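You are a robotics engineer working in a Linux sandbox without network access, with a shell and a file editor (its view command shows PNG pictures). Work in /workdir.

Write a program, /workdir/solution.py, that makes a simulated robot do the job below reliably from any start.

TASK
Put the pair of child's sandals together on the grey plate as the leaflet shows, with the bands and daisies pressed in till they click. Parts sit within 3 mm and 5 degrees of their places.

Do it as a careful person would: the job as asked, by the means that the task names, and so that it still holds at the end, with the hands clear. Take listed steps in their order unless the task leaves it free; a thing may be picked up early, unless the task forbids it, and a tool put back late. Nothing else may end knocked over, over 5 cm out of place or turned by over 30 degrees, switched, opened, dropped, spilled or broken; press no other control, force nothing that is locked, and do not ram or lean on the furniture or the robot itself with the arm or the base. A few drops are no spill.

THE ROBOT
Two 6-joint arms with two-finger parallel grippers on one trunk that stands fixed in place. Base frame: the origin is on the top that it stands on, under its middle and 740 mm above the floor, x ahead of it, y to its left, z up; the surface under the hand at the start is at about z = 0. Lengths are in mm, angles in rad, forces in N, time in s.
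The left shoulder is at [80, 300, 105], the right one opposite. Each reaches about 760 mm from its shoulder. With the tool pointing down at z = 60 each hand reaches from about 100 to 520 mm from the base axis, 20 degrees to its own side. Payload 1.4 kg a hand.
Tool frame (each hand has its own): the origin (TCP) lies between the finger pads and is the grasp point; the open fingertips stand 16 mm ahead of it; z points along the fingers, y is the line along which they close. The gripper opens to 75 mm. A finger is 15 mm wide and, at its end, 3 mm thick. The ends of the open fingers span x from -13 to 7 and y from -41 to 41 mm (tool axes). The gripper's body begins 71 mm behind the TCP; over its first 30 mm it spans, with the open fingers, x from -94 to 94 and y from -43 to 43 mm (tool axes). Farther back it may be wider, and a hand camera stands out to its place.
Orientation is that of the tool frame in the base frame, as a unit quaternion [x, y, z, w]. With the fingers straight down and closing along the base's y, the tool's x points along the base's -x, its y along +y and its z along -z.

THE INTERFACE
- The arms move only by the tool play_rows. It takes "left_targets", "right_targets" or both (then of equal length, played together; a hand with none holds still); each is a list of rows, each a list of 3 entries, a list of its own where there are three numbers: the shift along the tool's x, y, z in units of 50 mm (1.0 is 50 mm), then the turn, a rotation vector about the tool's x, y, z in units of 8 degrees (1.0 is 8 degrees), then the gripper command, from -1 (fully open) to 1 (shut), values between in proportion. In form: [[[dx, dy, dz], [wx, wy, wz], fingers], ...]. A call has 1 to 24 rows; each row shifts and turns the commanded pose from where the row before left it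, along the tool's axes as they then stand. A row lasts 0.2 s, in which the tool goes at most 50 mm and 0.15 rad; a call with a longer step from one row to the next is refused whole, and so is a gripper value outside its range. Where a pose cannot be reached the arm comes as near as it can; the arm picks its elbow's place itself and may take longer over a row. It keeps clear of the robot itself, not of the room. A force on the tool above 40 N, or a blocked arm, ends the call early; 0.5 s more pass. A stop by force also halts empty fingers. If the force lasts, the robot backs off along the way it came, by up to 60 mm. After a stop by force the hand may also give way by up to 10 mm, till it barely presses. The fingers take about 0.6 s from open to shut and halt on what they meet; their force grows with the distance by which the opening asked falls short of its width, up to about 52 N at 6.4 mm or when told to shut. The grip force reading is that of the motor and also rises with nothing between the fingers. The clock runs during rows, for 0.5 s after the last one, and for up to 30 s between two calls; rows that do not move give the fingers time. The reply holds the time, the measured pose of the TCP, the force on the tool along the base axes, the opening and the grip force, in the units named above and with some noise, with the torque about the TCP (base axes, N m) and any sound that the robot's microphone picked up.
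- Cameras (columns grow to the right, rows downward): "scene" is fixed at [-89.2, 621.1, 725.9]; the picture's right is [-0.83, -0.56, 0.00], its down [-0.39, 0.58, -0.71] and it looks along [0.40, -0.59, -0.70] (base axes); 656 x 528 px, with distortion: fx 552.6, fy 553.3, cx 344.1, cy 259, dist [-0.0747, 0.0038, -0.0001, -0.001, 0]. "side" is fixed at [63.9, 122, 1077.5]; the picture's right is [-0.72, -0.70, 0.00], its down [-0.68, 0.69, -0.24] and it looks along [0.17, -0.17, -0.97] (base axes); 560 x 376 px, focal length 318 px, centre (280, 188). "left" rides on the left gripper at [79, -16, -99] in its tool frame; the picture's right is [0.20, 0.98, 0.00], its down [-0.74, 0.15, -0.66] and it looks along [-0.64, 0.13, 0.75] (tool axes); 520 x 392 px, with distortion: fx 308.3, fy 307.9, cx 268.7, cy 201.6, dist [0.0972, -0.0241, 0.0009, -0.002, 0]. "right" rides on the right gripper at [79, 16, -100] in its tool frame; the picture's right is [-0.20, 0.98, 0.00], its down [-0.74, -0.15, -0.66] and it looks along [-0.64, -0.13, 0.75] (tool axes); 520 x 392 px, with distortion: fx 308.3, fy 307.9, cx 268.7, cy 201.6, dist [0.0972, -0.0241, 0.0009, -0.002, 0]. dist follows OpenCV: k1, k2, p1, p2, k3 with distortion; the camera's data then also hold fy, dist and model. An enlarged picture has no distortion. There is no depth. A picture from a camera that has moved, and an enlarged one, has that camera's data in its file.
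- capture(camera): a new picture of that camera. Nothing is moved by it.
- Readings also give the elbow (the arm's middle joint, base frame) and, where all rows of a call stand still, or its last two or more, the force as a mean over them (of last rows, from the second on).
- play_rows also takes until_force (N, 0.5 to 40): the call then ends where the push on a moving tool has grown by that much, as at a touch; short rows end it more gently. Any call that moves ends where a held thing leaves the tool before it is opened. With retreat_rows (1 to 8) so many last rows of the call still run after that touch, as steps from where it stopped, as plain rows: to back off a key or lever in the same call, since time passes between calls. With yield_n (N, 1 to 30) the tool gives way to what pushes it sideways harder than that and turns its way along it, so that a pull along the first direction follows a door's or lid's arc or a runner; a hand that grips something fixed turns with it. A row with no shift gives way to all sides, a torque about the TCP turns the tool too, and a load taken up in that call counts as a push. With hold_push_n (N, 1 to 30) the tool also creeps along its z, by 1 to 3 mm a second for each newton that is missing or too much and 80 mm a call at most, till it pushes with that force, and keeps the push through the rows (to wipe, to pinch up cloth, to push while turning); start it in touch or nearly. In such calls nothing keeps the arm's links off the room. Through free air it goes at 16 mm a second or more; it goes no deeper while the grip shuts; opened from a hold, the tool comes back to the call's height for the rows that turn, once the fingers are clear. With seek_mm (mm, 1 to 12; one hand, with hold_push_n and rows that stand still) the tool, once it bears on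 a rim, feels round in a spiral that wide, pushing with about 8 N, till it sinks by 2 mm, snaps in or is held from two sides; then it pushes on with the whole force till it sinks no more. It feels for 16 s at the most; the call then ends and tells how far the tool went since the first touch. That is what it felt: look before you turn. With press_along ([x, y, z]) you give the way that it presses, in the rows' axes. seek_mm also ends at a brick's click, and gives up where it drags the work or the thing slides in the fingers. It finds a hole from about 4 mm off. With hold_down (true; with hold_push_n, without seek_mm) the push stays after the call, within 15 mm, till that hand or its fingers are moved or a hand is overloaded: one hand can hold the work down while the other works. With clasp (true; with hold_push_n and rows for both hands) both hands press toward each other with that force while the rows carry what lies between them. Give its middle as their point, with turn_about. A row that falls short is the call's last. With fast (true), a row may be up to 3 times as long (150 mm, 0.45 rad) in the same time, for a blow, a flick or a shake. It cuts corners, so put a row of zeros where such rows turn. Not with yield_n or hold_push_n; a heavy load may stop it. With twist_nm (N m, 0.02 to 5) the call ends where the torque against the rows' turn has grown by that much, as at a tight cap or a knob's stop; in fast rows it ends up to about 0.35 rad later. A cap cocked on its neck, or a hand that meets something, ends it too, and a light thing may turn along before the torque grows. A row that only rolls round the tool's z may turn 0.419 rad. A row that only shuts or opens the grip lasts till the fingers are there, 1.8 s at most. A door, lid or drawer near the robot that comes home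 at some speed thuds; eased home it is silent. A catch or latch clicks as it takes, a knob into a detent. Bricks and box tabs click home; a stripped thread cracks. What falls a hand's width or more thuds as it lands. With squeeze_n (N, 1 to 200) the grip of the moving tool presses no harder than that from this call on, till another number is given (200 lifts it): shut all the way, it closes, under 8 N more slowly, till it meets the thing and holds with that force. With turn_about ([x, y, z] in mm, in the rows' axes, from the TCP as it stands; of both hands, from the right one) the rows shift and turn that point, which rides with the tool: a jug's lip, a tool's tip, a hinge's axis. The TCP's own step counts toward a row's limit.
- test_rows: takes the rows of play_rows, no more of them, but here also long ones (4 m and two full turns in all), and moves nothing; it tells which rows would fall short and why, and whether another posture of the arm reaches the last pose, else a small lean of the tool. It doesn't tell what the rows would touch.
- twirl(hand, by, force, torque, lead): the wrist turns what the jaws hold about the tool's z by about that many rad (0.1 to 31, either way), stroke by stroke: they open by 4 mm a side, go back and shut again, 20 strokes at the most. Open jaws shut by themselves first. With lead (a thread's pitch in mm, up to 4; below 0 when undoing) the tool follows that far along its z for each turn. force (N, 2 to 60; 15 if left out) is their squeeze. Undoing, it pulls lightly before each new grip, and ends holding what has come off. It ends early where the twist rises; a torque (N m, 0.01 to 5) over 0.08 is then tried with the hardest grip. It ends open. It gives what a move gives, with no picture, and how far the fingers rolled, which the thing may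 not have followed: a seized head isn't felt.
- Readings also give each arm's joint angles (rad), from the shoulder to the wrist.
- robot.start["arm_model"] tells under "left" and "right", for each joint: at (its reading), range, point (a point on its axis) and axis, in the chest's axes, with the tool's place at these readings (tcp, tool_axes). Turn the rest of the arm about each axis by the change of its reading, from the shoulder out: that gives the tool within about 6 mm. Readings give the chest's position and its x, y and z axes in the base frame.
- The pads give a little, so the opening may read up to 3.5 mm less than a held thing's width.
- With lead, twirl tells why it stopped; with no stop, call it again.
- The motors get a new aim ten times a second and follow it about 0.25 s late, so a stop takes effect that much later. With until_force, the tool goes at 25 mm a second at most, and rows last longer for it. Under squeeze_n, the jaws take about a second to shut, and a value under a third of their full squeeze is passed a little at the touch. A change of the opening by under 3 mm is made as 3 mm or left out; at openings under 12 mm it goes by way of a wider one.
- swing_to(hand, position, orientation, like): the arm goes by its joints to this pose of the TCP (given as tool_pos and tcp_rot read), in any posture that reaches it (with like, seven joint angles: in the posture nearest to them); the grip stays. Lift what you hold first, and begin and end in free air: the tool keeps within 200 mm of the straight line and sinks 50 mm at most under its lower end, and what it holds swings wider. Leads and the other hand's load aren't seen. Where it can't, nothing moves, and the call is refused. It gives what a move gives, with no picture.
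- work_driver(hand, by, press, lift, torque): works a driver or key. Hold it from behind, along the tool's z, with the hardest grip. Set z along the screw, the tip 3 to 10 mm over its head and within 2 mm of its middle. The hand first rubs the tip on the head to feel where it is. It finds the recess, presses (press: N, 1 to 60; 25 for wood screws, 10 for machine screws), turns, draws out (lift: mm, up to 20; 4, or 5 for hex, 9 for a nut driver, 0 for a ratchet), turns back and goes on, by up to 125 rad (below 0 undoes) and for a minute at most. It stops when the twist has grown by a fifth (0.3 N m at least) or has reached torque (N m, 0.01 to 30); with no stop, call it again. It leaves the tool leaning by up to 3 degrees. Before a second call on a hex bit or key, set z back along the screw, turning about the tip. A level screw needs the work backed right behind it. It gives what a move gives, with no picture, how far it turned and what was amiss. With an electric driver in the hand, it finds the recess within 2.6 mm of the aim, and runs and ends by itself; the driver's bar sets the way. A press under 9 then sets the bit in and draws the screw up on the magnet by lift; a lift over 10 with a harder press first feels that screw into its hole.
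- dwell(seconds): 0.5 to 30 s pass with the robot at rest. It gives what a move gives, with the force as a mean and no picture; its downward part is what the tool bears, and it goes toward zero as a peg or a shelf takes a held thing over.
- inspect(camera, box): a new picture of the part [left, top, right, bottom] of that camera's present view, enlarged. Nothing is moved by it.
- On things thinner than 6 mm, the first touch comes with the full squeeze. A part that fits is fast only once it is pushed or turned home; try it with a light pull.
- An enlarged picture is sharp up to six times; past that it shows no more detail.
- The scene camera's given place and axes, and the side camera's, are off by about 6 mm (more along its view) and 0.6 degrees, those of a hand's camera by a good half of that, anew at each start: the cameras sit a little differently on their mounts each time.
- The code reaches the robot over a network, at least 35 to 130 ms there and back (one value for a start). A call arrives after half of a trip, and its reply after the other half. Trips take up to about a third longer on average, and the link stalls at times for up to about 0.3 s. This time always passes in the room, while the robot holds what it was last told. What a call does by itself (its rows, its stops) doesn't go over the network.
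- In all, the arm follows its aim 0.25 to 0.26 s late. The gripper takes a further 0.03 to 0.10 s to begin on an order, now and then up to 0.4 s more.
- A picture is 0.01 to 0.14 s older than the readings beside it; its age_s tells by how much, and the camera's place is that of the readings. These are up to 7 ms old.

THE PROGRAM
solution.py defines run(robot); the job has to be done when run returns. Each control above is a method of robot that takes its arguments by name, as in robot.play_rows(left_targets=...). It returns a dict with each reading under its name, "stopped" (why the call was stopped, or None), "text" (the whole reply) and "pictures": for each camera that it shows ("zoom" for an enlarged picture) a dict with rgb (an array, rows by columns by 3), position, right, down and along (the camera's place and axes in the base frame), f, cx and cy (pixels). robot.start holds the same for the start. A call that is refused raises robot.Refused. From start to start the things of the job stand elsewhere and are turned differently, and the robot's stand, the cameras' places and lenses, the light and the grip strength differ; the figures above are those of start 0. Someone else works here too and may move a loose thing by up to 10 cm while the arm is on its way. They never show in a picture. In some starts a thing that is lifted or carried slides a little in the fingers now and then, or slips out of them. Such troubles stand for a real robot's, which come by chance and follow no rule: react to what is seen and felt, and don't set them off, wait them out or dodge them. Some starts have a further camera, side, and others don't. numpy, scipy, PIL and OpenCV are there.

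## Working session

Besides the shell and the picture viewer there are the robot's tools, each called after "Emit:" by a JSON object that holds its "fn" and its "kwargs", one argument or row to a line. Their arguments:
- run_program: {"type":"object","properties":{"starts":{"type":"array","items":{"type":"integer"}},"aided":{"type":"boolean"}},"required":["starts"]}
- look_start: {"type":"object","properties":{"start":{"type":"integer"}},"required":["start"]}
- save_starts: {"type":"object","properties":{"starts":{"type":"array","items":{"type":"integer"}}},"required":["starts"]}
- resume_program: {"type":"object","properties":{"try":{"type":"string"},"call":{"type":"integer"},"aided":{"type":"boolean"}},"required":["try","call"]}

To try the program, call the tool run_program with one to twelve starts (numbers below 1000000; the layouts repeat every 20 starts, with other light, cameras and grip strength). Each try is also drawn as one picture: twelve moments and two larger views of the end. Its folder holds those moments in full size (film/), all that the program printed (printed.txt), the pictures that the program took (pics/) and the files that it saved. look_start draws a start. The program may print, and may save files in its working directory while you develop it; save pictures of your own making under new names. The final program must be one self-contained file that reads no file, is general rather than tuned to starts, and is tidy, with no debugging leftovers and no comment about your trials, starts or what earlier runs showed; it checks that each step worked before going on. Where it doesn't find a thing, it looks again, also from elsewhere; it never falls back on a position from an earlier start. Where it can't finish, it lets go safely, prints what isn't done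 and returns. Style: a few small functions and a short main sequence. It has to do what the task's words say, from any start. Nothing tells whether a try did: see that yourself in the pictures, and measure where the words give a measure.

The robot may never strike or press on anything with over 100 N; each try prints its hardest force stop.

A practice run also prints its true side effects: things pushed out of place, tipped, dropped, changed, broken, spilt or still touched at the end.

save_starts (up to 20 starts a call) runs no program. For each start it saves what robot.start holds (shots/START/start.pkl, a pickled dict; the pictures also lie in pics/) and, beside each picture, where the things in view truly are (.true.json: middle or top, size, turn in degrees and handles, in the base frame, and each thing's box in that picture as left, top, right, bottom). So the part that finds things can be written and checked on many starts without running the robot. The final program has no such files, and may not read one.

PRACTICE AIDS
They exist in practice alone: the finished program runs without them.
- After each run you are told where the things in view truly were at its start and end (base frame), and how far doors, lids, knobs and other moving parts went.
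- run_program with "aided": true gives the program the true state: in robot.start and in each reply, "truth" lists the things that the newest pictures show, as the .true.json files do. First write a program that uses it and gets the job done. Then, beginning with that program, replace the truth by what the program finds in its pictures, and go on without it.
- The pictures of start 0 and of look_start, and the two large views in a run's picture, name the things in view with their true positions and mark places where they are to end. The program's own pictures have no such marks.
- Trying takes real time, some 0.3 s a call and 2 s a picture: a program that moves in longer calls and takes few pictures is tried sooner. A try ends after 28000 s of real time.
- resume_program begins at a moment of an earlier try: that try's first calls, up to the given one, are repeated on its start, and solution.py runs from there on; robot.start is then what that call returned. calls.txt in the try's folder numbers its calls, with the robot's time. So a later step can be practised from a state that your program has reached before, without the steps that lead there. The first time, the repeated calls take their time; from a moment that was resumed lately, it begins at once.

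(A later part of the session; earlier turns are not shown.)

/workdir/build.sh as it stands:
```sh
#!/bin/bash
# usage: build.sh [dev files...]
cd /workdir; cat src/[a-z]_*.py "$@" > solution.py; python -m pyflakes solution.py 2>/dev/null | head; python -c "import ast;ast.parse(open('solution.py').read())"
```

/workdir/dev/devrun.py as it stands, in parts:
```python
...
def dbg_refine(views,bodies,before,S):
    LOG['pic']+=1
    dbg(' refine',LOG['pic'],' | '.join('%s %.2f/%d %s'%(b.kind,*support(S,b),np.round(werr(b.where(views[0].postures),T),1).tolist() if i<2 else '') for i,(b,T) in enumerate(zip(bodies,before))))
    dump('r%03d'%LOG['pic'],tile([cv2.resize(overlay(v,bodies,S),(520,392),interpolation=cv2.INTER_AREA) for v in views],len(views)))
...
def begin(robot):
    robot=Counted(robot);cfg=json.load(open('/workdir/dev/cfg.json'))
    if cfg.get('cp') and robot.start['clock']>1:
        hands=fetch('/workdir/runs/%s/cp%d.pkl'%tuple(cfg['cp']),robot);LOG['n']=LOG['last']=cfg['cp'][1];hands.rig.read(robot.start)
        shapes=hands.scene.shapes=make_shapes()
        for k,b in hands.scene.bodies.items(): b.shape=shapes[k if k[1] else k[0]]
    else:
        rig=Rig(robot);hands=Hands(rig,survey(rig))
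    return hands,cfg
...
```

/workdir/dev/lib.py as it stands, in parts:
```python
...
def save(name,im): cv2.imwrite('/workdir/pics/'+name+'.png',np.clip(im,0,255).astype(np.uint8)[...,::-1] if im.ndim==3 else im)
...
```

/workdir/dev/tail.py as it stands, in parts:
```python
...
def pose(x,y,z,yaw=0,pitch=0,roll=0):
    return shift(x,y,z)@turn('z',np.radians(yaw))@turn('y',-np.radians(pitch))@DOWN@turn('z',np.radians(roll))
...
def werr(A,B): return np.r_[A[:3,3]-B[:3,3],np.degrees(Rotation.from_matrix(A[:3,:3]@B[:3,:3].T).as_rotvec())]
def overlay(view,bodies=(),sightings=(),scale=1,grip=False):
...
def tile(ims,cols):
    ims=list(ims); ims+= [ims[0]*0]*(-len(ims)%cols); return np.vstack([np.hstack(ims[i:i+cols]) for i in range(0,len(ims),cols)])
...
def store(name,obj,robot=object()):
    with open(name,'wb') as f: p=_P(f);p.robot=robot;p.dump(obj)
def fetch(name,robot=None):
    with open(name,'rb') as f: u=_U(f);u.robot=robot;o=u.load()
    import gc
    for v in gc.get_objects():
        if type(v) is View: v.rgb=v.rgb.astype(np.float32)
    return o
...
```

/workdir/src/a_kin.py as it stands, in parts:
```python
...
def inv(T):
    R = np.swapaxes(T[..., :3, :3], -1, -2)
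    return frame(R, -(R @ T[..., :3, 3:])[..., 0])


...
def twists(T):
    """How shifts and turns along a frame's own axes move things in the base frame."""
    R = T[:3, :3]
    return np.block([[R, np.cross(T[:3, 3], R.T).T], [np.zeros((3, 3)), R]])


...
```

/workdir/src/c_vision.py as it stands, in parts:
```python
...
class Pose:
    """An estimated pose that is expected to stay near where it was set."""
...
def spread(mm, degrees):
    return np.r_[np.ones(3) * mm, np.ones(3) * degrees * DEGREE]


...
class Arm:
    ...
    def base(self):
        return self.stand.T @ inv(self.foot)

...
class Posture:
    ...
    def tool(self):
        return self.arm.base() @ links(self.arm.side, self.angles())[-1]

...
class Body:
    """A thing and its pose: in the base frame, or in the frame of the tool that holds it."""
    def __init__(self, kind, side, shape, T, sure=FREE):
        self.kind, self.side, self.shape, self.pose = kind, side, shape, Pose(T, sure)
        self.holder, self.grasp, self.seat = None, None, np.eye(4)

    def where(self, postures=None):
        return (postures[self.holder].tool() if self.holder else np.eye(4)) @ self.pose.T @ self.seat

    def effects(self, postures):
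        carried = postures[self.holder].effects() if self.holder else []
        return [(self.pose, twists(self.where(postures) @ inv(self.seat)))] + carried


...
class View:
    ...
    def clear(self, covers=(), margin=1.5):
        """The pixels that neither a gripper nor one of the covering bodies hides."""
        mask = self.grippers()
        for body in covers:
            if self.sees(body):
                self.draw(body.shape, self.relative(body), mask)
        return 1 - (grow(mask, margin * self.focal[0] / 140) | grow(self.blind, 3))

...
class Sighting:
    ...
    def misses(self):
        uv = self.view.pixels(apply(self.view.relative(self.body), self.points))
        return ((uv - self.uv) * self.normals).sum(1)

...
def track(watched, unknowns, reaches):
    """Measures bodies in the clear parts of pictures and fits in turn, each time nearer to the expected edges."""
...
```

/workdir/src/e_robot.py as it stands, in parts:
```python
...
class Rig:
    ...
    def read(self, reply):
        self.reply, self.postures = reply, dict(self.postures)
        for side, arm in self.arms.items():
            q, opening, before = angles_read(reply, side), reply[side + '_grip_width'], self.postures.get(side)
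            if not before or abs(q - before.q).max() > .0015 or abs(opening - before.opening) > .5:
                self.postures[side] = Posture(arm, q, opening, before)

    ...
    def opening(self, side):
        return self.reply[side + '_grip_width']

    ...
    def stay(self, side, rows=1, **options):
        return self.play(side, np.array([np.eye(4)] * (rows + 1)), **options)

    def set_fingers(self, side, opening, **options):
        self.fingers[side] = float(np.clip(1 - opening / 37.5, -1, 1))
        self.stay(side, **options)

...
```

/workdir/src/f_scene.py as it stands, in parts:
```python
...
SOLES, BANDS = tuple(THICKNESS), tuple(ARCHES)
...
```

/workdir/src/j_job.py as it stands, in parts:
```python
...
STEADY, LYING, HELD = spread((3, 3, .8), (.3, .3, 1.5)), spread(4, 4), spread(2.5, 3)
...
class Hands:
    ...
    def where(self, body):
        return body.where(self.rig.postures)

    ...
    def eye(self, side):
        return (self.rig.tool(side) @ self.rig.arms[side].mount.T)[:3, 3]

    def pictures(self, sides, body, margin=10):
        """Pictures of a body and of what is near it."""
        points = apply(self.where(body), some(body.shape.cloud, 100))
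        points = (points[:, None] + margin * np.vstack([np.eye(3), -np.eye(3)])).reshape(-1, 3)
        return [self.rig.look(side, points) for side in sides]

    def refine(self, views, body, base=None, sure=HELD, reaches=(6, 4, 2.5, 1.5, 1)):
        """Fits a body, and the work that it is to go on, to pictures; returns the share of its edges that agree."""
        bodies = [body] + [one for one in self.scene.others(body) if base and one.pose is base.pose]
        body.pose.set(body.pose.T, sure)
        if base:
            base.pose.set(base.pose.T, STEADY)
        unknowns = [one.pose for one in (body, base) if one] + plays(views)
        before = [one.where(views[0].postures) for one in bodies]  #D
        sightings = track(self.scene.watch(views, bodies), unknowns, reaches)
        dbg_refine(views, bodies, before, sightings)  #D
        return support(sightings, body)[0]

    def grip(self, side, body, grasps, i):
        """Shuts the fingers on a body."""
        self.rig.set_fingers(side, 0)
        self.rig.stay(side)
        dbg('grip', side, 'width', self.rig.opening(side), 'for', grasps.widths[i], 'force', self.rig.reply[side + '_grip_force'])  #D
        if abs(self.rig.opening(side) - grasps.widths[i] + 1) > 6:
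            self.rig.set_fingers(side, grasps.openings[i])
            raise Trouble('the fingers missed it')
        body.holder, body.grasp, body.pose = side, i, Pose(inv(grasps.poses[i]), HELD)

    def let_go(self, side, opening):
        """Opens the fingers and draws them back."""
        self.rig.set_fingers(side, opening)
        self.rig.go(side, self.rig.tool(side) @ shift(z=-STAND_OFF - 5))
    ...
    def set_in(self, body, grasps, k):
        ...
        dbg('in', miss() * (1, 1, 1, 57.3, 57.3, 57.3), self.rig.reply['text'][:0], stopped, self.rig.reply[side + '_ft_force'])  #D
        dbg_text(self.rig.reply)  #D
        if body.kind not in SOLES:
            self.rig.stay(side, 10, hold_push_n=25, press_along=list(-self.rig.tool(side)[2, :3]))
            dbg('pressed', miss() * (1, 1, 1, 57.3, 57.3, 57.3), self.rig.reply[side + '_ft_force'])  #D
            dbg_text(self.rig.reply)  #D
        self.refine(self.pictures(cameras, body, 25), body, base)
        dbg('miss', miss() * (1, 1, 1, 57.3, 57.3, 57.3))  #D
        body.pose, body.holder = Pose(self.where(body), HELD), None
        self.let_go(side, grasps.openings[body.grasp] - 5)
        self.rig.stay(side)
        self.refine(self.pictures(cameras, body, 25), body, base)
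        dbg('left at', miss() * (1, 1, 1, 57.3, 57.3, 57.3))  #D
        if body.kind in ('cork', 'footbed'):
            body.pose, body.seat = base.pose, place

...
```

View /workdir/pics/m.png

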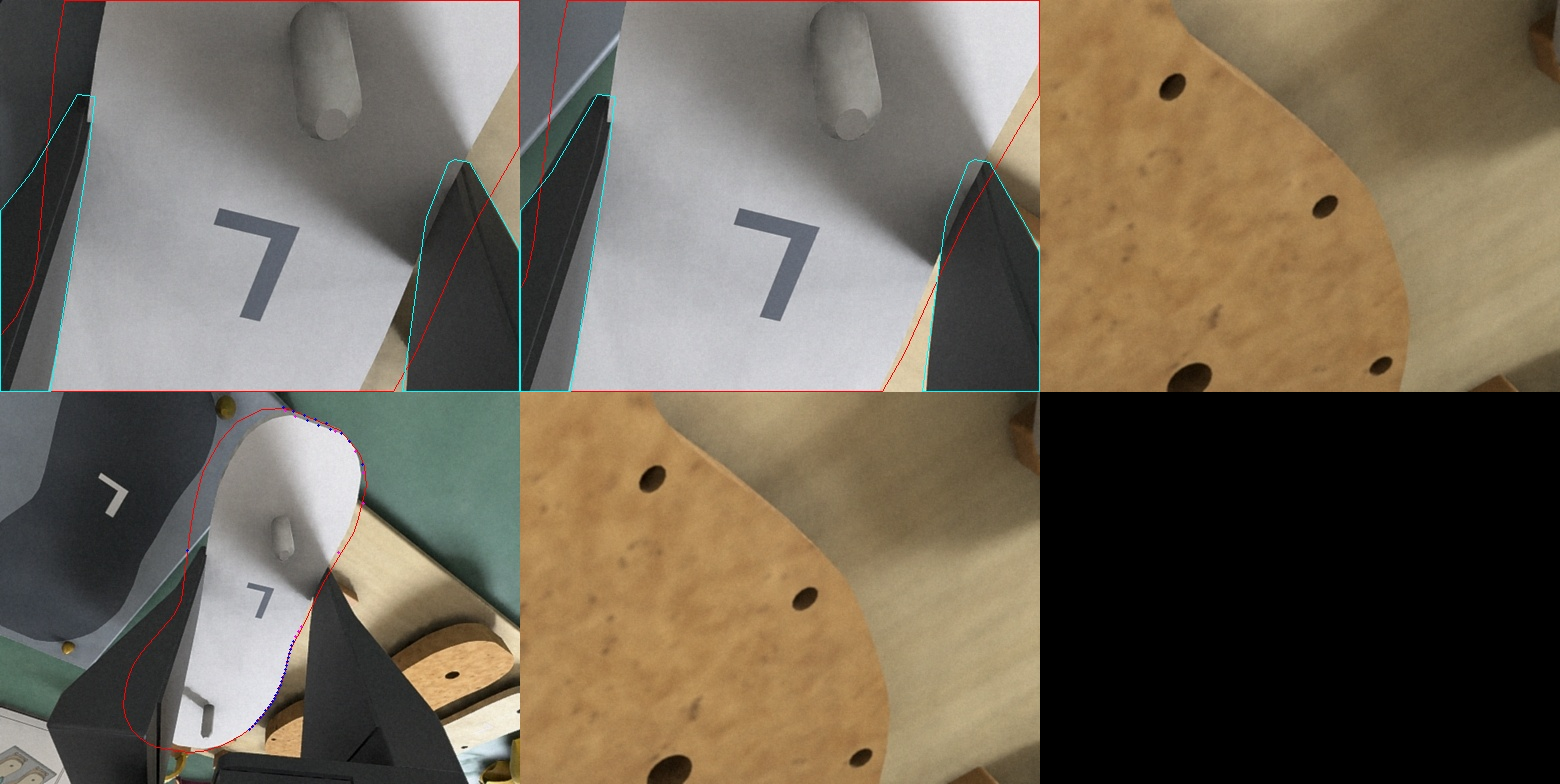

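```bash
cd /workdir && cat > dev/e5.py <<'E'
def scaled(shape,f):
    import copy
    s=copy.copy(shape);k=np.array([1,f,1]);s.corners=shape.corners*k;s.rims=[(c,np.concatenate([r[:,:1]*k,r[:,1:]],1)) for c,r in shape.rims];s.holes=shape.holes*np.r_[k,1];return s
def run(robot):
    hands,cfg=begin(robot);rig=hands.rig;rig.read(robot.start)
    body=hands.scene.bodies['tread','left'];full=body.shape
    for n in (3,5,8,12,18,30):
        rig.set_fingers('left',0,squeeze_n=n);w=rig.opening('left');rig.stay('left',2)
        v=hands.pictures(['left'],body);res=[]
        for f in np.arange(.86,1.03,.01):
            body.shape=scaled(full,f);b=Body('tread','left',body.shape,body.pose.T,spread((3,3,.3),(1,1,3)))
            S=track([(v[0],b,v[0].clear())],[b.pose],(6,4,2,1));res.append((np.mean(np.minimum(abs(S[0].misses()),1)),f))
        print(n,w,rig.opening('left'),rig.reply['left_grip_force'],min(res))
E
./build.sh dev/tail.py dev/devrun.py dev/e5.py
```

```text
(no output)
```

Emit:
{"fn": "resume_program", "kwargs": {
  "try": "runs/015_start0",
  "call": 71
}}

```text
start 0: the program ran to its end; ended at 125 s after 18 calls; force stops 0; side effects: sandal tread l is still touched; picture: runs/017_start0/film.png
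truly, at the start (base frame, mm): sandal assembly plate middle [310.0, -40.0, 8.0], turned -90.0 degrees; left sandal tread middle [277.0, 95.0, 25.0], turned 23.0 degrees; left cork platform middle [301.0, 240.0, 23.0], turned 5.0 degrees; left footbed middle [293.0, 340.0, 19.0], turned 5.0 degrees; right sandal tread middle [285.0, -170.0, 29.0], turned 142.0 degrees; right cork platform middle [303.0, -322.0, 23.0], turned 0.0 degrees; right footbed middle [303.0, -422.0, 19.0], turned 0.0 degrees; instep band middle [553.0, 379.0, 8.0], turned -93.0 degrees; middle band middle [487.0, 151.0, 32.0], turned 5.0 degrees; left toe band middle [585.0, 272.0, 8.0], turned 119.0 degrees; daisy stud middle [434.0, 274.0, 15.0], turned -36.0 degrees; instep band middle [485.0, -379.0, 19.0], turned -74.0 degrees; middle band middle [481.0, -218.0, 32.0], turned 0.0 degrees; right toe band middle [563.0, -312.0, 8.0], turned 92.0 degrees; daisy stud middle [439.0, -245.0, 15.0], turned -131.0 degrees; right sandal parts board middle [345.0, -323.0, 11.0], turned -90.0 degrees
truly, at the end (base frame, mm): sandal assembly plate middle [310.0, -40.0, 8.0], turned -90.0 degrees; left sandal tread middle [278.0, 94.0, 25.0], turned 23.0 degrees; left cork platform middle [301.0, 240.0, 23.0], turned 5.0 degrees; left footbed middle [293.0, 340.0, 19.0], turned 5.0 degrees; right sandal tread middle [285.0, -170.0, 29.0], turned 142.0 degrees; right cork platform middle [303.0, -322.0, 23.0], turned 0.0 degrees; right footbed middle [303.0, -422.0, 19.0], turned 0.0 degrees; instep band middle [553.0, 379.0, 8.0], turned -93.0 degrees; middle band middle [487.0, 151.0, 32.0], turned 5.0 degrees; left toe band middle [585.0, 272.0, 8.0], turned 119.0 degrees; daisy stud middle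 [434.0, 274.0, 15.0], turned -36.0 degrees; instep band middle [485.0, -379.0, 19.0], turned -74.0 degrees; middle band middle [481.0, -218.0, 32.0], turned 0.0 degrees; right toe band middle [563.0, -312.0, 8.0], turned 92.0 degrees; daisy stud middle [439.0, -245.0, 15.0], turned -131.0 degrees; left sandal parts board middle [343.0, 244.0, 11.0], turned -85.0 degrees
3 55.4 53.5 3.8 (np.float64(0.28041586211965525), np.float64(0.88))
5 53.5 53.5 4.3 (np.float64(0.2613961295767351), np.float64(0.87))
8 53.5 53.5 3.9 (np.float64(0.26718764737885), np.float64(0.87))
12 51.7 51.5 8.9 (np.float64(0.2857266204194011), np.float64(0.9))
18 49.7 49.7 14.5 (np.float64(0.34622879276471863), np.float64(0.88))
30 48.0 48.0 28.5 (np.float64(0.4053275962695362), np.float64(0.88))
```

```bash
cd /workdir/runs/017_start0; ls pics | tail -14; python -c "
import cv2,numpy as np,glob
f=sorted(glob.glob('pics/*zoom.png'))[-6:];I=[cv2.imread(x) for x in f]
cv2.imwrite('/workdir/pics/m.png',np.vstack([np.hstack(I[:3]),np.hstack(I[3:])]))"
```

```text
089_zoom.json
089_zoom.png
092_zoom.json
092_zoom.png
095_zoom.json
095_zoom.png
099_zoom.json
099_zoom.png
102_zoom.json
102_zoom.png
105_zoom.json
105_zoom.png
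```

View /workdir/pics/m.png

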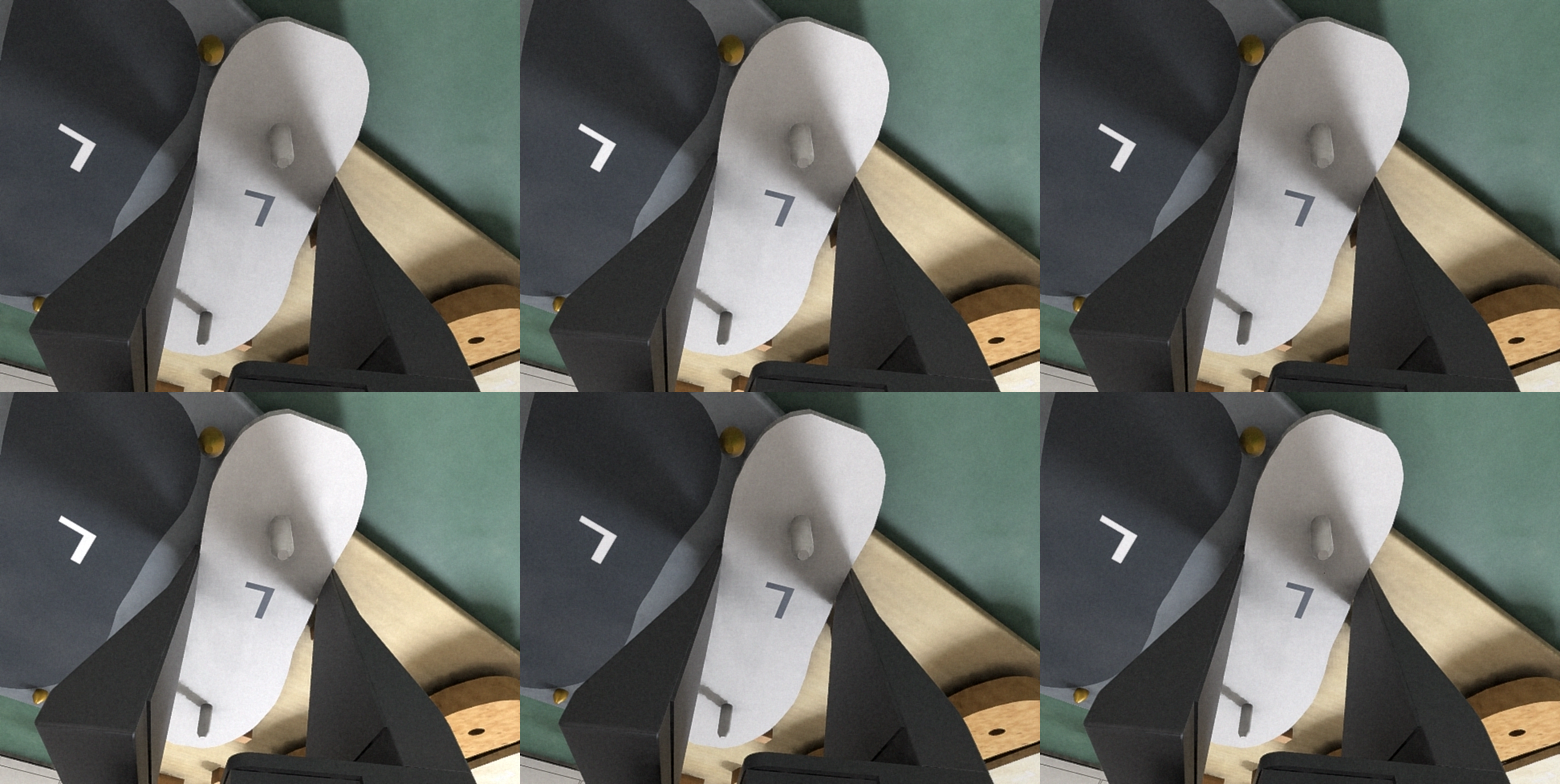

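```bash
cd /workdir && cat > dev/e5.py <<'E'
def run(robot):
    hands,cfg=begin(robot);rig=hands.rig;rig.read(robot.start)
    body=hands.scene.bodies['tread','left'];V=hands.pictures(['left'],body)
    for n in (3,8,12,18,30,200):
        rig.set_fingers('left',0,squeeze_n=n);rig.stay('left',2)
        V+=hands.pictures(['left'],body)
    store('v.pkl',(hands,V),rig.robot)
E
./build.sh dev/tail.py dev/devrun.py dev/e5.py
```

```text
(no output)
```

Emit:
{"fn": "resume_program", "kwargs": {
  "try": "runs/015_start0",
  "call": 71
}}

```text
start 0: the program ran to its end; ended at 124 s after 19 calls; force stops 0; side effects: sandal tread l is still touched; picture: runs/018_start0/film.png
truly, at the start (base frame, mm): sandal assembly plate middle [310.0, -40.0, 8.0], turned -90.0 degrees; left sandal tread middle [277.0, 95.0, 25.0], turned 23.0 degrees; left cork platform middle [301.0, 240.0, 23.0], turned 5.0 degrees; left footbed middle [293.0, 340.0, 19.0], turned 5.0 degrees; right sandal tread middle [285.0, -170.0, 29.0], turned 142.0 degrees; right cork platform middle [303.0, -322.0, 23.0], turned 0.0 degrees; right footbed middle [303.0, -422.0, 19.0], turned 0.0 degrees; instep band middle [553.0, 379.0, 8.0], turned -93.0 degrees; middle band middle [487.0, 151.0, 32.0], turned 5.0 degrees; left toe band middle [585.0, 272.0, 8.0], turned 119.0 degrees; daisy stud middle [434.0, 274.0, 15.0], turned -36.0 degrees; instep band middle [485.0, -379.0, 19.0], turned -74.0 degrees; middle band middle [481.0, -218.0, 32.0], turned 0.0 degrees; right toe band middle [563.0, -312.0, 8.0], turned 92.0 degrees; daisy stud middle [439.0, -245.0, 15.0], turned -131.0 degrees; right sandal parts board middle [345.0, -323.0, 11.0], turned -90.0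 degrees
truly, at the end (base frame, mm): sandal assembly plate middle [310.0, -40.0, 8.0], turned -90.0 degrees; left sandal tread middle [278.0, 94.0, 25.0], turned 23.0 degrees; left cork platform middle [301.0, 240.0, 23.0], turned 5.0 degrees; left footbed middle [293.0, 340.0, 19.0], turned 5.0 degrees; right sandal tread middle [285.0, -170.0, 29.0], turned 142.0 degrees; right cork platform middle [303.0, -322.0, 23.0], turned 0.0 degrees; right footbed middle [303.0, -422.0, 19.0], turned 0.0 degrees; instep band middle [553.0, 379.0, 8.0], turned -93.0 degrees; middle band middle [487.0, 151.0, 32.0], turned 5.0 degrees; left toe band middle [585.0, 272.0, 8.0], turned 119.0 degrees; daisy stud middle [434.0, 274.0, 15.0], turned -36.0 degrees; instep band middle [485.0, -379.0, 19.0], turned -74.0 degrees; middle band middle [481.0, -218.0, 32.0], turned 0.0 degrees; right toe band middle [563.0, -312.0, 8.0], turned 92.0 degrees; daisy stud middle [439.0, -245.0, 15.0], turned -131.0 degrees; left sandal parts board middle [343.0, 244.0, 11.0], turned -85.0 degrees
```

```bash
cd /workdir/dev && cat > w1.py <<'E'
from lib import *
import copy
def scaled(shape,f):
    s=copy.copy(shape);k=np.array([1,f,1]);s.corners=shape.corners*k;s.rims=[(c,np.concatenate([r[:,:1]*k,r[:,1:]],1)) for c,r in shape.rims];s.holes=shape.holes*np.r_[k,1];return s
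hands,V=fetch('/workdir/runs/018_start0/v.pkl');body=hands.scene.bodies['tread','left'];T=body.pose.T;ims=[]
for v in V:
    res=[]
    for f in np.arange(.82,1.05,.01):
        b=Body('tread','left',scaled(body.shape,f),T,spread((3,3,.1),(.2,.2,3)))
        S=track([(v,b,v.clear())],[b.pose],(8,6,4,2,1.5));res.append((np.minimum(abs(S[0].misses()),1).sum()+S[0].expected-len(S[0].uv),f,S,b))
    c,f,S,b=min(res,key=lambda r:r[0]);print(v.postures['left'].opening,round(f,2),round(c),S[0].expected,round(v.postures['left'].opening/55.7,3),werr(b.pose.T,T));T=b.pose.T
    ims.append(overlay(v,[b],S,2)[:,200:850])
save('m',tile([ims[0],ims[2],ims[-1]],3))
E
python w1.py
```

```text
71.1 1.0 30 106 1.276 [-0.01  0.73  0.01 -0.04  0.05  0.14]
53.5 0.94 27 78 0.961 [ 0.16 -0.83  0.    0.04 -0.04  0.43]
53.5 0.94 30 79 0.961 [-0.01 -0.   -0.    0.05 -0.04 -0.02]
51.5 0.9 27 78 0.925 [0.19 0.61 0.01 0.01 0.02 0.16]
49.7 0.87 28 78 0.892 [ 0.54 -0.18  0.03 -0.01  0.05  0.06]
48.0 0.86 26 78 0.862 [ 0.17 -0.29  0.01  0.06 -0.06 -0.04]
46.9 0.85 26 78 0.842 [-0.19 -0.48 -0.01  0.06 -0.07 -0.1 ]
```

View /workdir/pics/m.png

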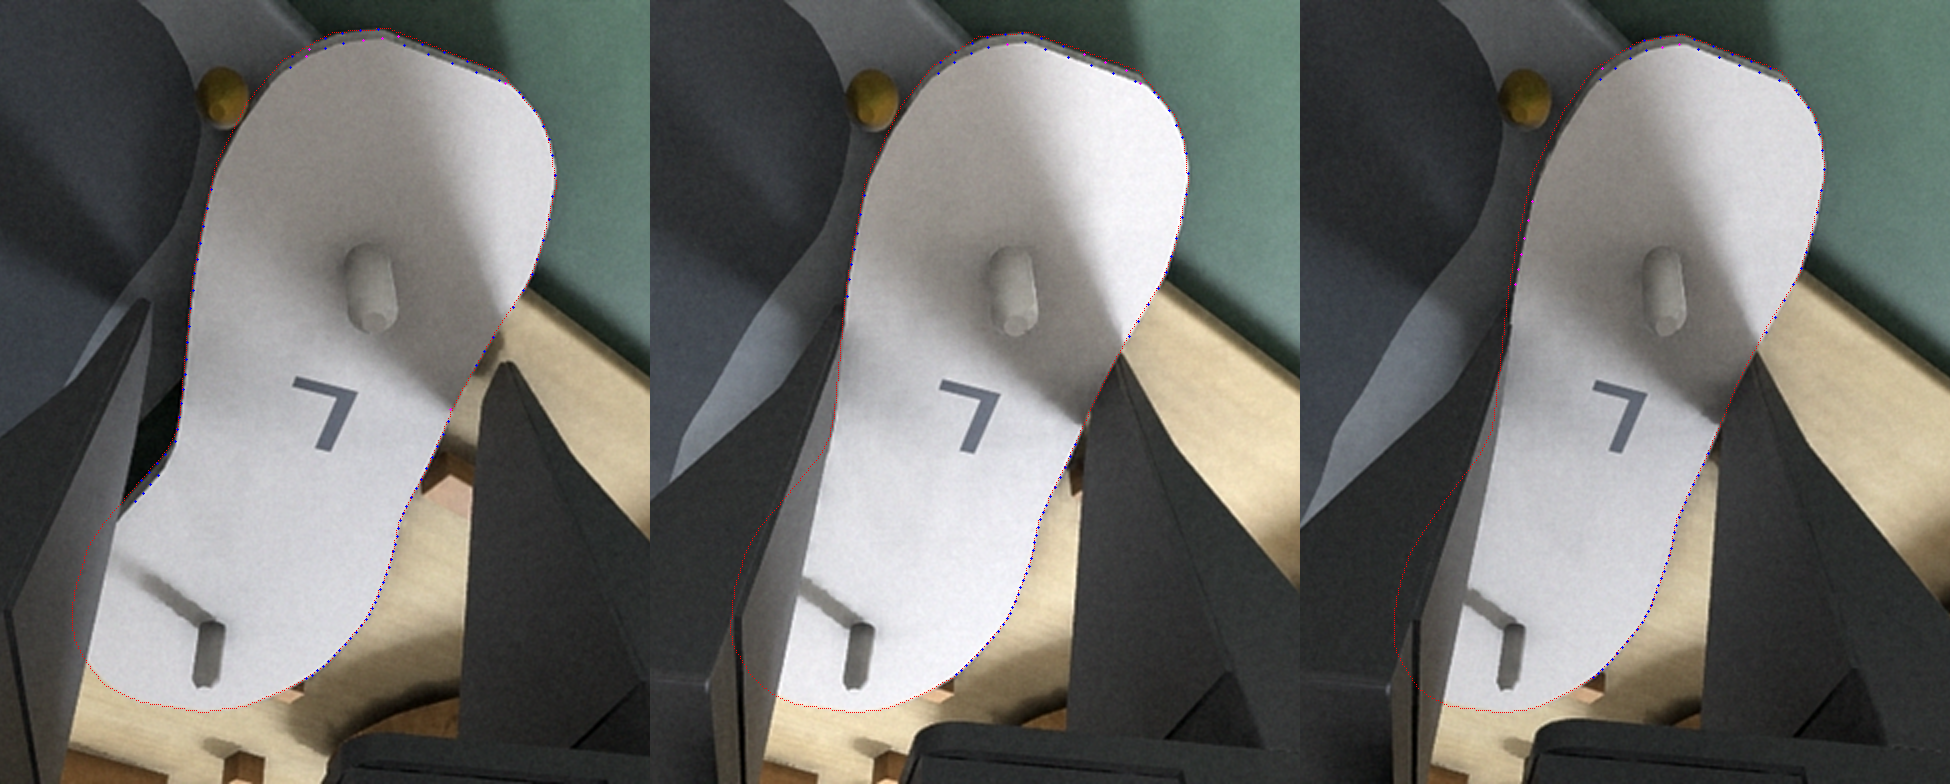

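```bash
cd /workdir && python - <<'E'
p='src/c_vision.py';s=open(p).read()
s=s.replace('''        self.holder, self.grasp, self.seat = None, None, np.eye(4)

    def where(self, postures=None):
        return (postures[self.holder].tool() if self.holder else np.eye(4)) @ self.pose.T @ self.seat

    def effects(self, postures):
        carried = postures[self.holder].effects() if self.holder else []
        return [(self.pose, twists(self.where(postures) @ inv(self.seat)))] + carried
''','''        self.holder, self.grasp, self.local = None, None, np.eye(4)

    def origin(self, postures=None):
        return postures[self.holder].tool() @ self.pose.T if self.holder else self.pose.T

    def where(self, postures=None):
        """Maps the shape into the base frame; it may be squashed, or lie on a body whose pose it shares."""
        return self.origin(postures) @ self.local

    def effects(self, postures):
        carried = postures[self.holder].effects() if self.holder else []
        return [(self.pose, twists(self.origin(postures)))] + carried
''')
open(p,'w').write(s)
p='src/j_job.py';s=open(p).read()
s=s.replace("return body.where(self.rig.postures)","return body.origin(self.rig.postures)")
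s=s.replace("body.pose, body.seat = base.pose, place","body.pose, body.local = base.pose, place")
s=s.replace("body.pose, body.holder = Pose(self.where(body), HELD), None","body.pose, body.holder, body.local = Pose(self.where(body), HELD), None, np.eye(4)")
s=s.replace("self.rig.set_fingers(side, 0)\n","self.rig.set_fingers(side, 0, squeeze_n=12 if body.kind in SOLES else 25)\n")
s=s.replace("abs(self.rig.opening(side) - grasps.widths[i] + 1) > 6","abs(self.rig.opening(side) - grasps.widths[i] + 1) > 7")
s=s.replace("""Pose(inv(grasps.poses[i]), HELD)
""","""Pose(inv(grasps.poses[i]), HELD)
        if body.kind in ('tread', 'footbed'):
            squash = np.clip(self.rig.opening(side) / (grasps.widths[i] + 1), .85, 1)
            body.local = grasps.poses[i] @ np.diag([1, squash, 1, 1]) @ body.pose.T
""")
open(p,'w').write(s)
p='dev/devrun.py';s=open(p).read()
s=s.replace("b.shape=shapes[k if k[1] else k[0]]","b.shape=shapes[k if k[1] else k[0]];b.local=getattr(b,'local',np.eye(4))")
s=s.replace("np.round(werr(b.where(views[0].postures),T),1)","np.round(werr(b.origin(views[0].postures),T),1)")
open(p,'w').write(s)
p='src/j_job.py';s=open(p).read()
s=s.replace("before = [one.where(views[0].postures)","before = [one.origin(views[0].postures)")
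open(p,'w').write(s)
E
./build.sh dev/tail.py dev/devrun.py
```

```text
(no output)
```

Emit:
{"fn": "resume_program", "kwargs": {
  "try": "runs/015_start0",
  "call": 61
}}

```text
start 0: the program ran to its end; ended at 154 s after 69 calls; force stops 0; side effects: none; picture: runs/019_start0/film.png
truly, at the start (base frame, mm): sandal assembly plate middle [310.0, -40.0, 8.0], turned -90.0 degrees; left sandal tread middle [277.0, 95.0, 25.0], turned 23.0 degrees; left cork platform middle [301.0, 240.0, 23.0], turned 5.0 degrees; left footbed middle [293.0, 340.0, 19.0], turned 5.0 degrees; right sandal tread middle [285.0, -170.0, 29.0], turned 142.0 degrees; right cork platform middle [303.0, -322.0, 23.0], turned 0.0 degrees; right footbed middle [303.0, -422.0, 19.0], turned 0.0 degrees; instep band middle [553.0, 379.0, 8.0], turned -93.0 degrees; middle band middle [487.0, 151.0, 32.0], turned 5.0 degrees; left toe band middle [585.0, 272.0, 8.0], turned 119.0 degrees; daisy stud middle [434.0, 274.0, 15.0], turned -36.0 degrees; instep band middle [485.0, -379.0, 19.0], turned -74.0 degrees; middle band middle [481.0, -218.0, 32.0], turned 0.0 degrees; right toe band middle [563.0, -312.0, 8.0], turned 92.0 degrees; daisy stud middle [439.0, -245.0, 15.0], turned -131.0 degrees; right sandal parts board middle [345.0, -323.0, 11.0], turned -90.0 degrees
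truly, at the end (base frame, mm): sandal assembly plate middle [310.0, -40.0, 8.0], turned -90.0 degrees; left sandal tread middle [308.0, 9.0, 21.0], turned 0.0 degrees; left cork platform middle [301.0, 240.0, 23.0], turned 5.0 degrees; left footbed middle [293.0, 340.0, 19.0], turned 5.0 degrees; right sandal tread middle [310.0, -91.0, 21.0], turned 0.0 degrees; right cork platform middle [303.0, -322.0, 23.0], turned 0.0 degrees; right footbed middle [303.0, -422.0, 19.0], turned 0.0 degrees; instep band middle [553.0, 379.0, 8.0], turned -93.0 degrees; middle band middle [487.0, 151.0, 32.0], turned 5.0 degrees; left toe band middle [585.0, 272.0, 8.0], turned 119.0 degrees; daisy stud middle [434.0, 274.0, 15.0], turned -36.0 degrees; middle band middle [481.0, -218.0, 32.0], turned 0.0 degrees; right toe band middle [563.0, -312.0, 8.0], turned 92.0 degrees; daisy stud middle [439.0, -245.0, 15.0], turned -131.0 degrees; left sandal parts board middle [343.0, 244.0, 11.0], turned -85.0 degrees; right sandal parts board middle [345.0, -323.0, 11.0], turned -90.0 degrees
193 [-0.0, -0.1, -0.2, 0.5, 0.4, 0.1] | plate 0.85/314 [-1.4, -0.8, -0.7, -0.1, 0.1, -0.3]
[79] miss [ 4.66  2.54 34.84  0.72 -0.56  0.97]
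[83]  refine 5 tread 0.77/214 [-0.4, -0.5, -0.3, -0.5, 0.2, -0.0] | plate 0.91/235 [-0.1, -0.3, 0.3, -0.0, -0.1, 0.0]
[83] miss [-1.45  0.65 18.33  0.01  0.45  0.08]
[87]  refine 6 tread 0.74/207 [-0.4, 0.1, -0.3, 0.2, 0.1, 0.0] | plate 0.89/208 [-0.3, -0.5, 0.4, -0.1, -0.0, 0.1]
[87] miss [-1.29 -1.17 10.59 -0.01  0.38 -0.18]
[88] in [-0.41  1.07 -1.58 -0.08  0.29  0.04]  None [3.2, -3.8, 6.2]
[88] TEXT ["left joints allow a turn about the tool's z of: [0.873, -1.047]"] {"left joints allow a turn about the tool's z of": [0.873, -1.047]}
[90]  refine 7 tread 0.63/170 [-1.0, -0.6, 1.1, -1.0, -0.4, -0.2] | plate 0.94/160 [0.6, 1.2, -0.5, 0.0, -0.0, 0.1]
[90] miss [-1.95 -0.72 -0.   -1.09 -0.07 -0.18]
[95]  refine 8 tread 0.72/236 [-0.5, 1.0, -0.3, 1.5, 0.2, 0.2] | plate 0.97/153 [-0.5, 0.7, 0.1, -0.0, 0.1, 0.0]
[95] left at [-1.92 -0.38 -0.39  0.41  0.02 -0.01]
== checkpoint 93 (1, ('tread', 'right')) t=112
[100]  refine 9 tread 0.95/96 [-0.0, -1.3, -0.1, -0.1, -0.2, 0.1]
[101] close_in 14 [ 1.29  0.47  2.44  0.28 -0.16  0.17] None
[103]  refine 10 tread 0.97/95 [0.2, -0.7, -0.1, -0.1, 0.1, -0.2]
[104] close_in 0 [-0.2  -0.5  -1.36  0.05  0.24  0.26] None
[106] grip right width 50.2 for 55.7 force 9.6
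[108]  refine 11 tread 0.74/45 [-0.3, 1.4, 1.9, -0.9, -0.0, -1.5]
[114]  refine 12 tread 0.77/182 [0.6, -0.0, 0.0, 0.1, -0.1, -0.3] | plate 0.95/242 [0.5, -0.6, -0.1, 0.2, 0.0, -0.0]
[114] miss [ 0.43  0.03 34.27 -0.27 -0.37  0.68]
[118]  refine 13 tread 0.80/192 [0.0, 0.5, 0.6, -0.1, -0.0, 0.1] | plate 0.95/143 [-0.1, -0.0, 0.3, -0.0, 0.0, -0.0]
[118] miss [-1.4  -1.7  19.05 -0.69  0.16 -0.14]
[122]  refine 14 tread 0.80/193 [-0.5, 0.3, -0.3, -0.2, 0.0, 0.2] | plate 0.93/136 [0.6, 0.5, 0.4, 0.1, -0.1, -0.1]
[122] miss [-0.05 -0.54 10.9  -0.52 -0.2   0.05]
[123] in [-1.43 -0.36 -0.68  0.02  0.57 -0.25]  None [1.8, -0.4, 9.6]
[123] TEXT ["right joints allow a turn about the tool's z of: [1.222, -2.967]"] {"right joints allow a turn about the tool's z of": [1.222, -2.967]}
[125]  refine 15 tread 0.78/189 [0.6, -0.0, 0.6, 0.5, -0.1, -0.1] | plate 0.99/77 [-1.1, 0.0, -0.5, 0.1, -0.0, 0.2]
[125] miss [ 0.07 -0.38  0.45  0.5   0.5  -0.52]
[130]  refine 16 tread 0.78/246 [0.5, -0.7, -0.6, -0.7, -0.4, 0.5] | plate 0.93/86 [0.5, 0.2, 0.6, 0.0, -0.1, 0.1]
[130] left at [ 0.08 -1.27 -0.68 -0.2   0.21 -0.15]
== checkpoint 128 end t=154
```

```bash
cd /workdir && cat > mo.py <<'E'
import cv2,numpy as np,sys
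run=sys.argv[1];I=[cv2.imread(f'/workdir/runs/{run}/r{int(n):03d}.jpg') for n in sys.argv[2:]]
T=[]
for n,i in zip(sys.argv[2:],I):
    for k in range(i.shape[1]//520):
        t=i[:,520*k:520*k+520].copy();cv2.putText(t,n,(5,20),0,.7,(0,255,255),2);T.append(t)
c=4 if len(T)>6 else 3 if len(T) in(3,5) else 2
T+=[T[0]*0]*(-len(T)%c)
cv2.imwrite('/workdir/pics/m.png',np.vstack([np.hstack(T[i:i+c]) for i in range(0,len(T),c)]))
E
python mo.py 019_start0 6 8 14 16
```

```text
(no output)
```

View /workdir/pics/m.png

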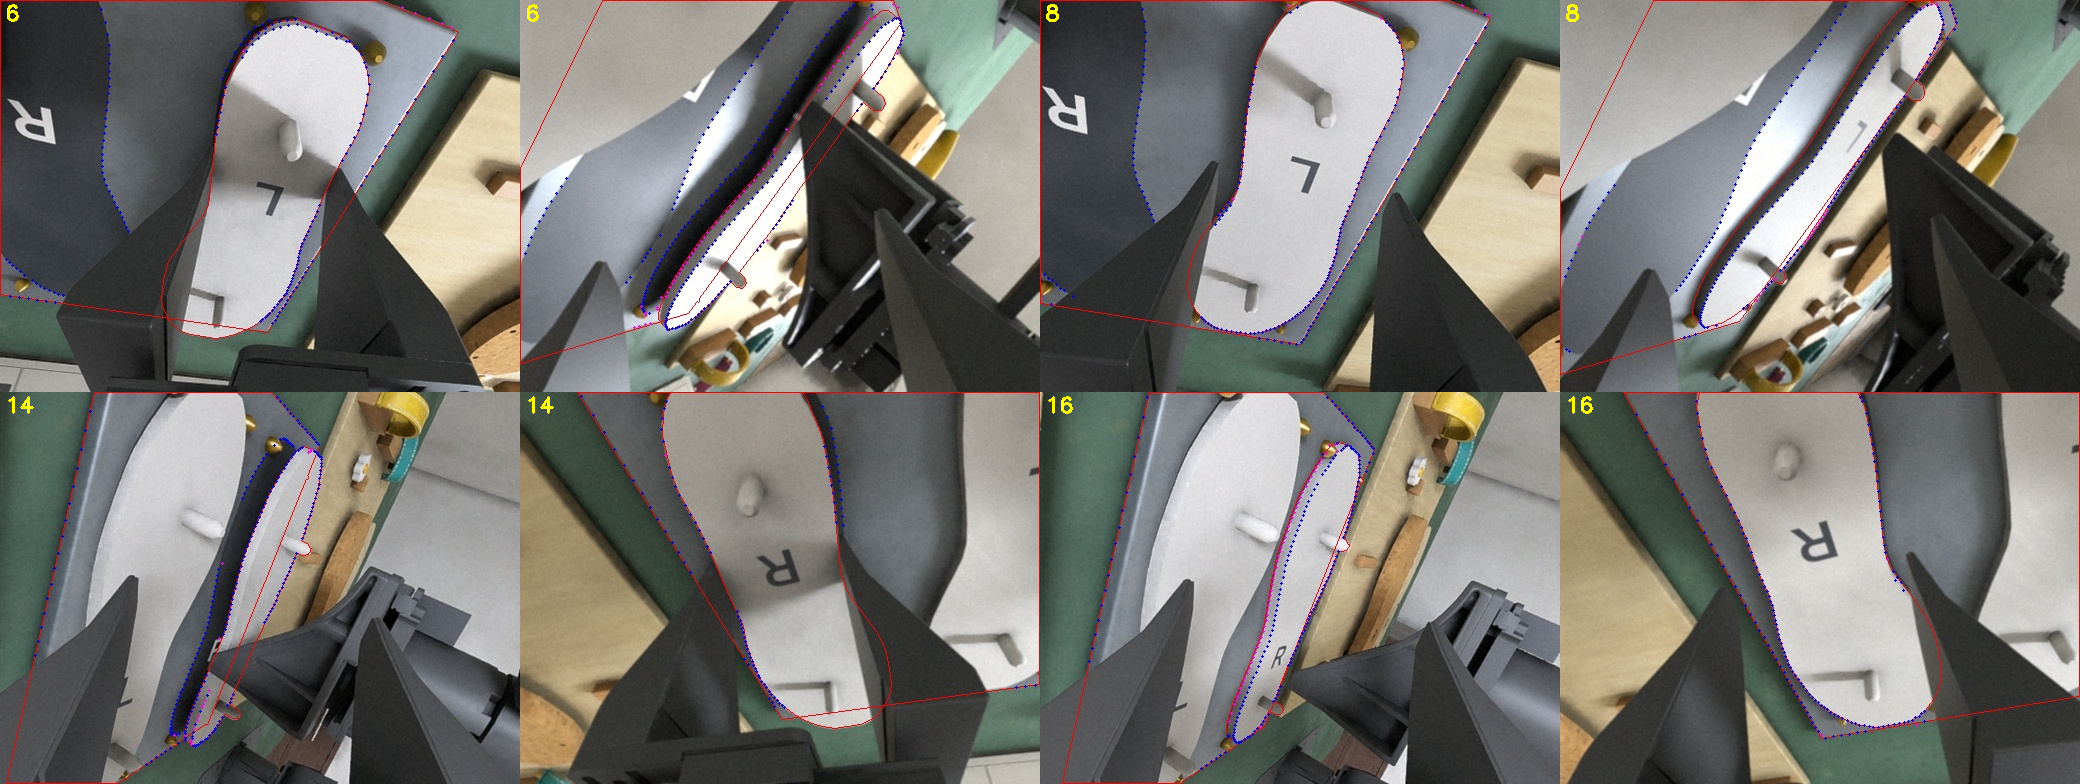

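```bash
cd /workdir && cat runs/014_start0/printed.txt | head -60; cat runs/013_start0/printed.txt | head -40
```

```text
swing    [ 1.1   1.4   0.4  -0.15 -0.21 -1.32] [ -2  -3  -1  -2   0 -25] 
dwell    [ 0.4  -0.1   0.5  -0.15 -0.21 -0.62] [ 1 -1 -1 -2  0 -9] 
dwell    [ 0.5  -0.2   0.6  -0.15 -0.21 -0.51] [ 1 -1 -3 -2  0 -9] 
stay     [ 0.3   0.5   0.2  -0.02 -0.11 -0.39] [-1 -1  1 -2  0 -8] 
stay     [ 0.4   0.4   0.2  -0.02 -0.11 -0.39] [-1 -1  1 -2  0 -8] 
stay     [ 0.4   0.4   0.2  -0.13 -0.09 -0.39] [-1 -1  1 -2  0 -8] 
(1,0,0)  [ 0.2  -0.6   0.3  -0.13 -0.09 -0.28] [ 1 -1  0 -3  0 -6] 
(1,0,0)  [ 0.3  -0.6   0.5  -0.15 -0.21 -0.17] [ 0 -1  0 -2  0 -4] 
(1,0,0)  [-0.6  -0.6   0.5  -0.15 -0.21 -0.17] [ 2 -4  3 -3  0 -2] 
(1,0,0)  [-0.3  -0.7   0.6  -0.15 -0.21 -0.15] [ 2 -4  2 -2  0  0] 
(1,0,0)  [-0.7  -0.5   0.   -0.15 -0.21 -0.04] [ 2 -3  4 -3  0  2] 
dwell    [-0.5  -0.5   0.   -0.15 -0.21 -0.04] [ 2 -3  2 -3  0  2] 
(-1,0,0) [ 0.6  -0.5   0.1  -0.15 -0.21 -0.04] [ 0  0 -2 -2  0  0] 
(-1,0,0) [ 1.   -0.9   0.2  -0.15 -0.21 -0.15] [ 0  3 -4 -1  0 -2] 
(-1,0,0) [ 1.2  -0.7  -0.2  -0.02 -0.11 -0.15] [ 0  4 -5  0  0 -4] 
(-1,0,0) [ 0.7   0.2  -1.1   0.13  0.09 -0.17] [-2  4 -2 -1  0 -6] 
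(-1,0,0) [ 1.1   0.4  -1.1   0.13  0.09 -0.28] [-2  6 -3  0  0 -8] 
dwell    [ 0.9   0.3  -1.1   0.13  0.09 -0.28] [-2  6 -3  0  0 -6] 
(0,0.5,0) [ 0.8  -0.2  -1.1   0.13  0.09 -0.28] [-1  8 -5  0  0 -5] 
(0,0.5,0) [ 0.7   0.1  -1.1   0.15  0.21 -0.17] [-2  7 -3  1  0 -4] 
(0,0.5,0) [ 0.7  -0.4  -1.1   0.17  0.32 -0.17] [-1  6 -4  1  0 -3] 
(0,0.5,0) [ 0.    0.2  -1.2   0.17  0.32 -0.15] [ 0  6 -1  2  0 -2] 
dwell    [-0.1   0.3  -1.2   0.17  0.32 -0.15] [ 0  5 -1  2  0 -2] 
(0,0,-3) [-0.9   1.5  -0.1   0.44  0.5  -0.04] [ 0  4 -3 11  0 -2] 
(0,0,-3) [-1.    1.5  -0.2   0.44  0.5  -0.04] [ 0  3 -2  9  0 -2] 
(0,0,-3) [-1.2   1.4   0.    0.31  0.41 -0.04] [ 0  2 -2  9  0 -2] 
(0,0,-3) [-1.3   1.6   0.1   0.31  0.41 -0.04] [ 0  1  0  8  0 -2] 
dwell    [-1.    1.2  -0.1   0.29  0.3  -0.15] [ 0  1  0  4  0 -2] 
shake1   [-0.8   1.   -0.1   0.15  0.21 -0.04] [ 0  1  0  4  0 -2] 
shake1   [-1.1   0.8  -0.2   0.15  0.21 -0.15] [ 2  1  2  3  0 -2] 
shake2   [-0.4   1.2  -0.4   0.15  0.21 -0.04] [-2  1  2  3  0 -2] 
shake2   [-0.7   0.9  -1.2   0.15  0.21 -0.04] [ 0  1  3  1  0 -2] 
shake3   [-0.1   0.5  -0.8   0.13  0.09 -0.04] [-2  1  2 -1  0 -2] 
shake3   [-0.7   1.   -1.6   0.15  0.21 -0.04] [ 0  1  5 -3  0 -2] 
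swing [-3.82 -2.03  0.05 -0.17  0.46 -0.38] [-1.9, 3.0, -1.6] None  79.9
 servo [ 1.02  0.55  0.2   0.05 -0.03  0.53] [-1.4, 2.4, -2.4] None  80.7
 servo [ 1.09 -0.5  -0.59 -0.2  -0.25  0.36] [0.3, -0.8, 0.2] None  81.5
 servo [ 2.08 -1.52  0.54 -0.3  -0.41  0.14] [-2.2, 1.1, -1.1] None  82.3
 servo [ 2.88 -0.6   1.13 -0.33 -0.45 -0.04] [1.8, -3.2, 1.2] None  83.0
swing [ 2.64  3.19  0.49  0.95 -0.41  0.28] [-3.0, 0.2, 0.6] None  84.8
 servo [0.02 0.52 0.2  0.14 0.2  0.05] [2.4, -0.7, 0.2] None  85.6
 servo [-1.54  0.36 -0.73 -0.22  0.44 -0.06] [3.7, -0.2, 0.2] None  86.4
 servo [-1.45 -0.7  -0.03 -0.15  0.2  -0.35] [4.0, 0.0, 0.2] None  87.1
 servo [-1.28 -0.18  0.21 -0.15  0.2  -0.24] [-0.1, 0.2, -1.7] None  87.9
touch (cork top 30 -> tcp 46) [316.44 244.97  44.4 ] [-4.6, 1.5, 0.2] None stopped in row 11 (left hand): the force on the tool changed by as much as was asked; the commanded pose now lies on the row's line, as far along as the tool got 91.1
clock: 91.1
left_tool_pos: [320.1, 241.8, 45.6]
left_tcp_rot: [0.017, 1.0, -0.001, -0.015]
left_ft_force: [-4.6, 1.5, 0.2]
left_ft_torque: [0.01, -0.05, 0.0]
left_grip_width: 0.0
left_grip_force: 36.0
left_joint angles: [0.19, 0.218, 0.0, 1.909, 1.044, 1.564, 0.155]
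left_elbow: [136.1, 285.0, 363.0]
stay [317.81 244.4   44.86] [0.1, -0.4, 0.0] [-1.91, 0.82, -0.35]  92.2
push [317.66 244.42  44.38] [4.2, -0.2, 5.9] [3.91, -0.03, 5.64]  93.4
push [317.04 244.54  43.99] [3.4, 0.5, 10.1] [3.96, 0.7, 11.33]  94.6
push [316.89 244.57  43.81] [2.8, 0.6, 15.9] [2.9, -0.06, 15.67]  95.8
push [316.77 244.59  43.3 ] [1.4, 0.0, 18.7] [1.33, 0.12, 18.52]  96.9
push [316.31 244.68  42.62] [2.4, 1.0, 23.8] [2.09, 0.3, 23.78]  98.1
back [316.73 244.6   43.33] [1.9, -0.2, 15.9] [2.99, 0.12, 16.29]  99.3
back [316.94 244.56  44.07] [-0.6, 1.0, 5.5] [-0.85, 0.86, 5.7]  100.4
back [318.9  243.63  45.98] [-3.2, 2.3, -1.5] [-3.46, 1.48, -0.91]  101.6
back [318.46 244.83  48.63] [-0.6, -0.2, -1.6] [-0.61, 0.48, -1.71]  102.8
hold15 [316.13 244.72  43.98] [-0.2, 0.1, 13.0] [1.64, 0.0, 13.84]  105.0
clock: 105.0
left_tool_pos: [319.3, 241.9, 44.8]
left_tcp_rot: [0.017, 1.0, -0.001, -0.013]
left_ft_force: [-0.2, 0.1, 13.0]
left_mean force: [1.64, 0.0, 13.84]
left_ft_torque: [-0.03, -0.03, -0.01]
left_grip_width: 0.0
left_grip_force: 36.1
left_joint angles: [0.192, 0.213, 0.0, 1.916, 1.037, 1.566
```

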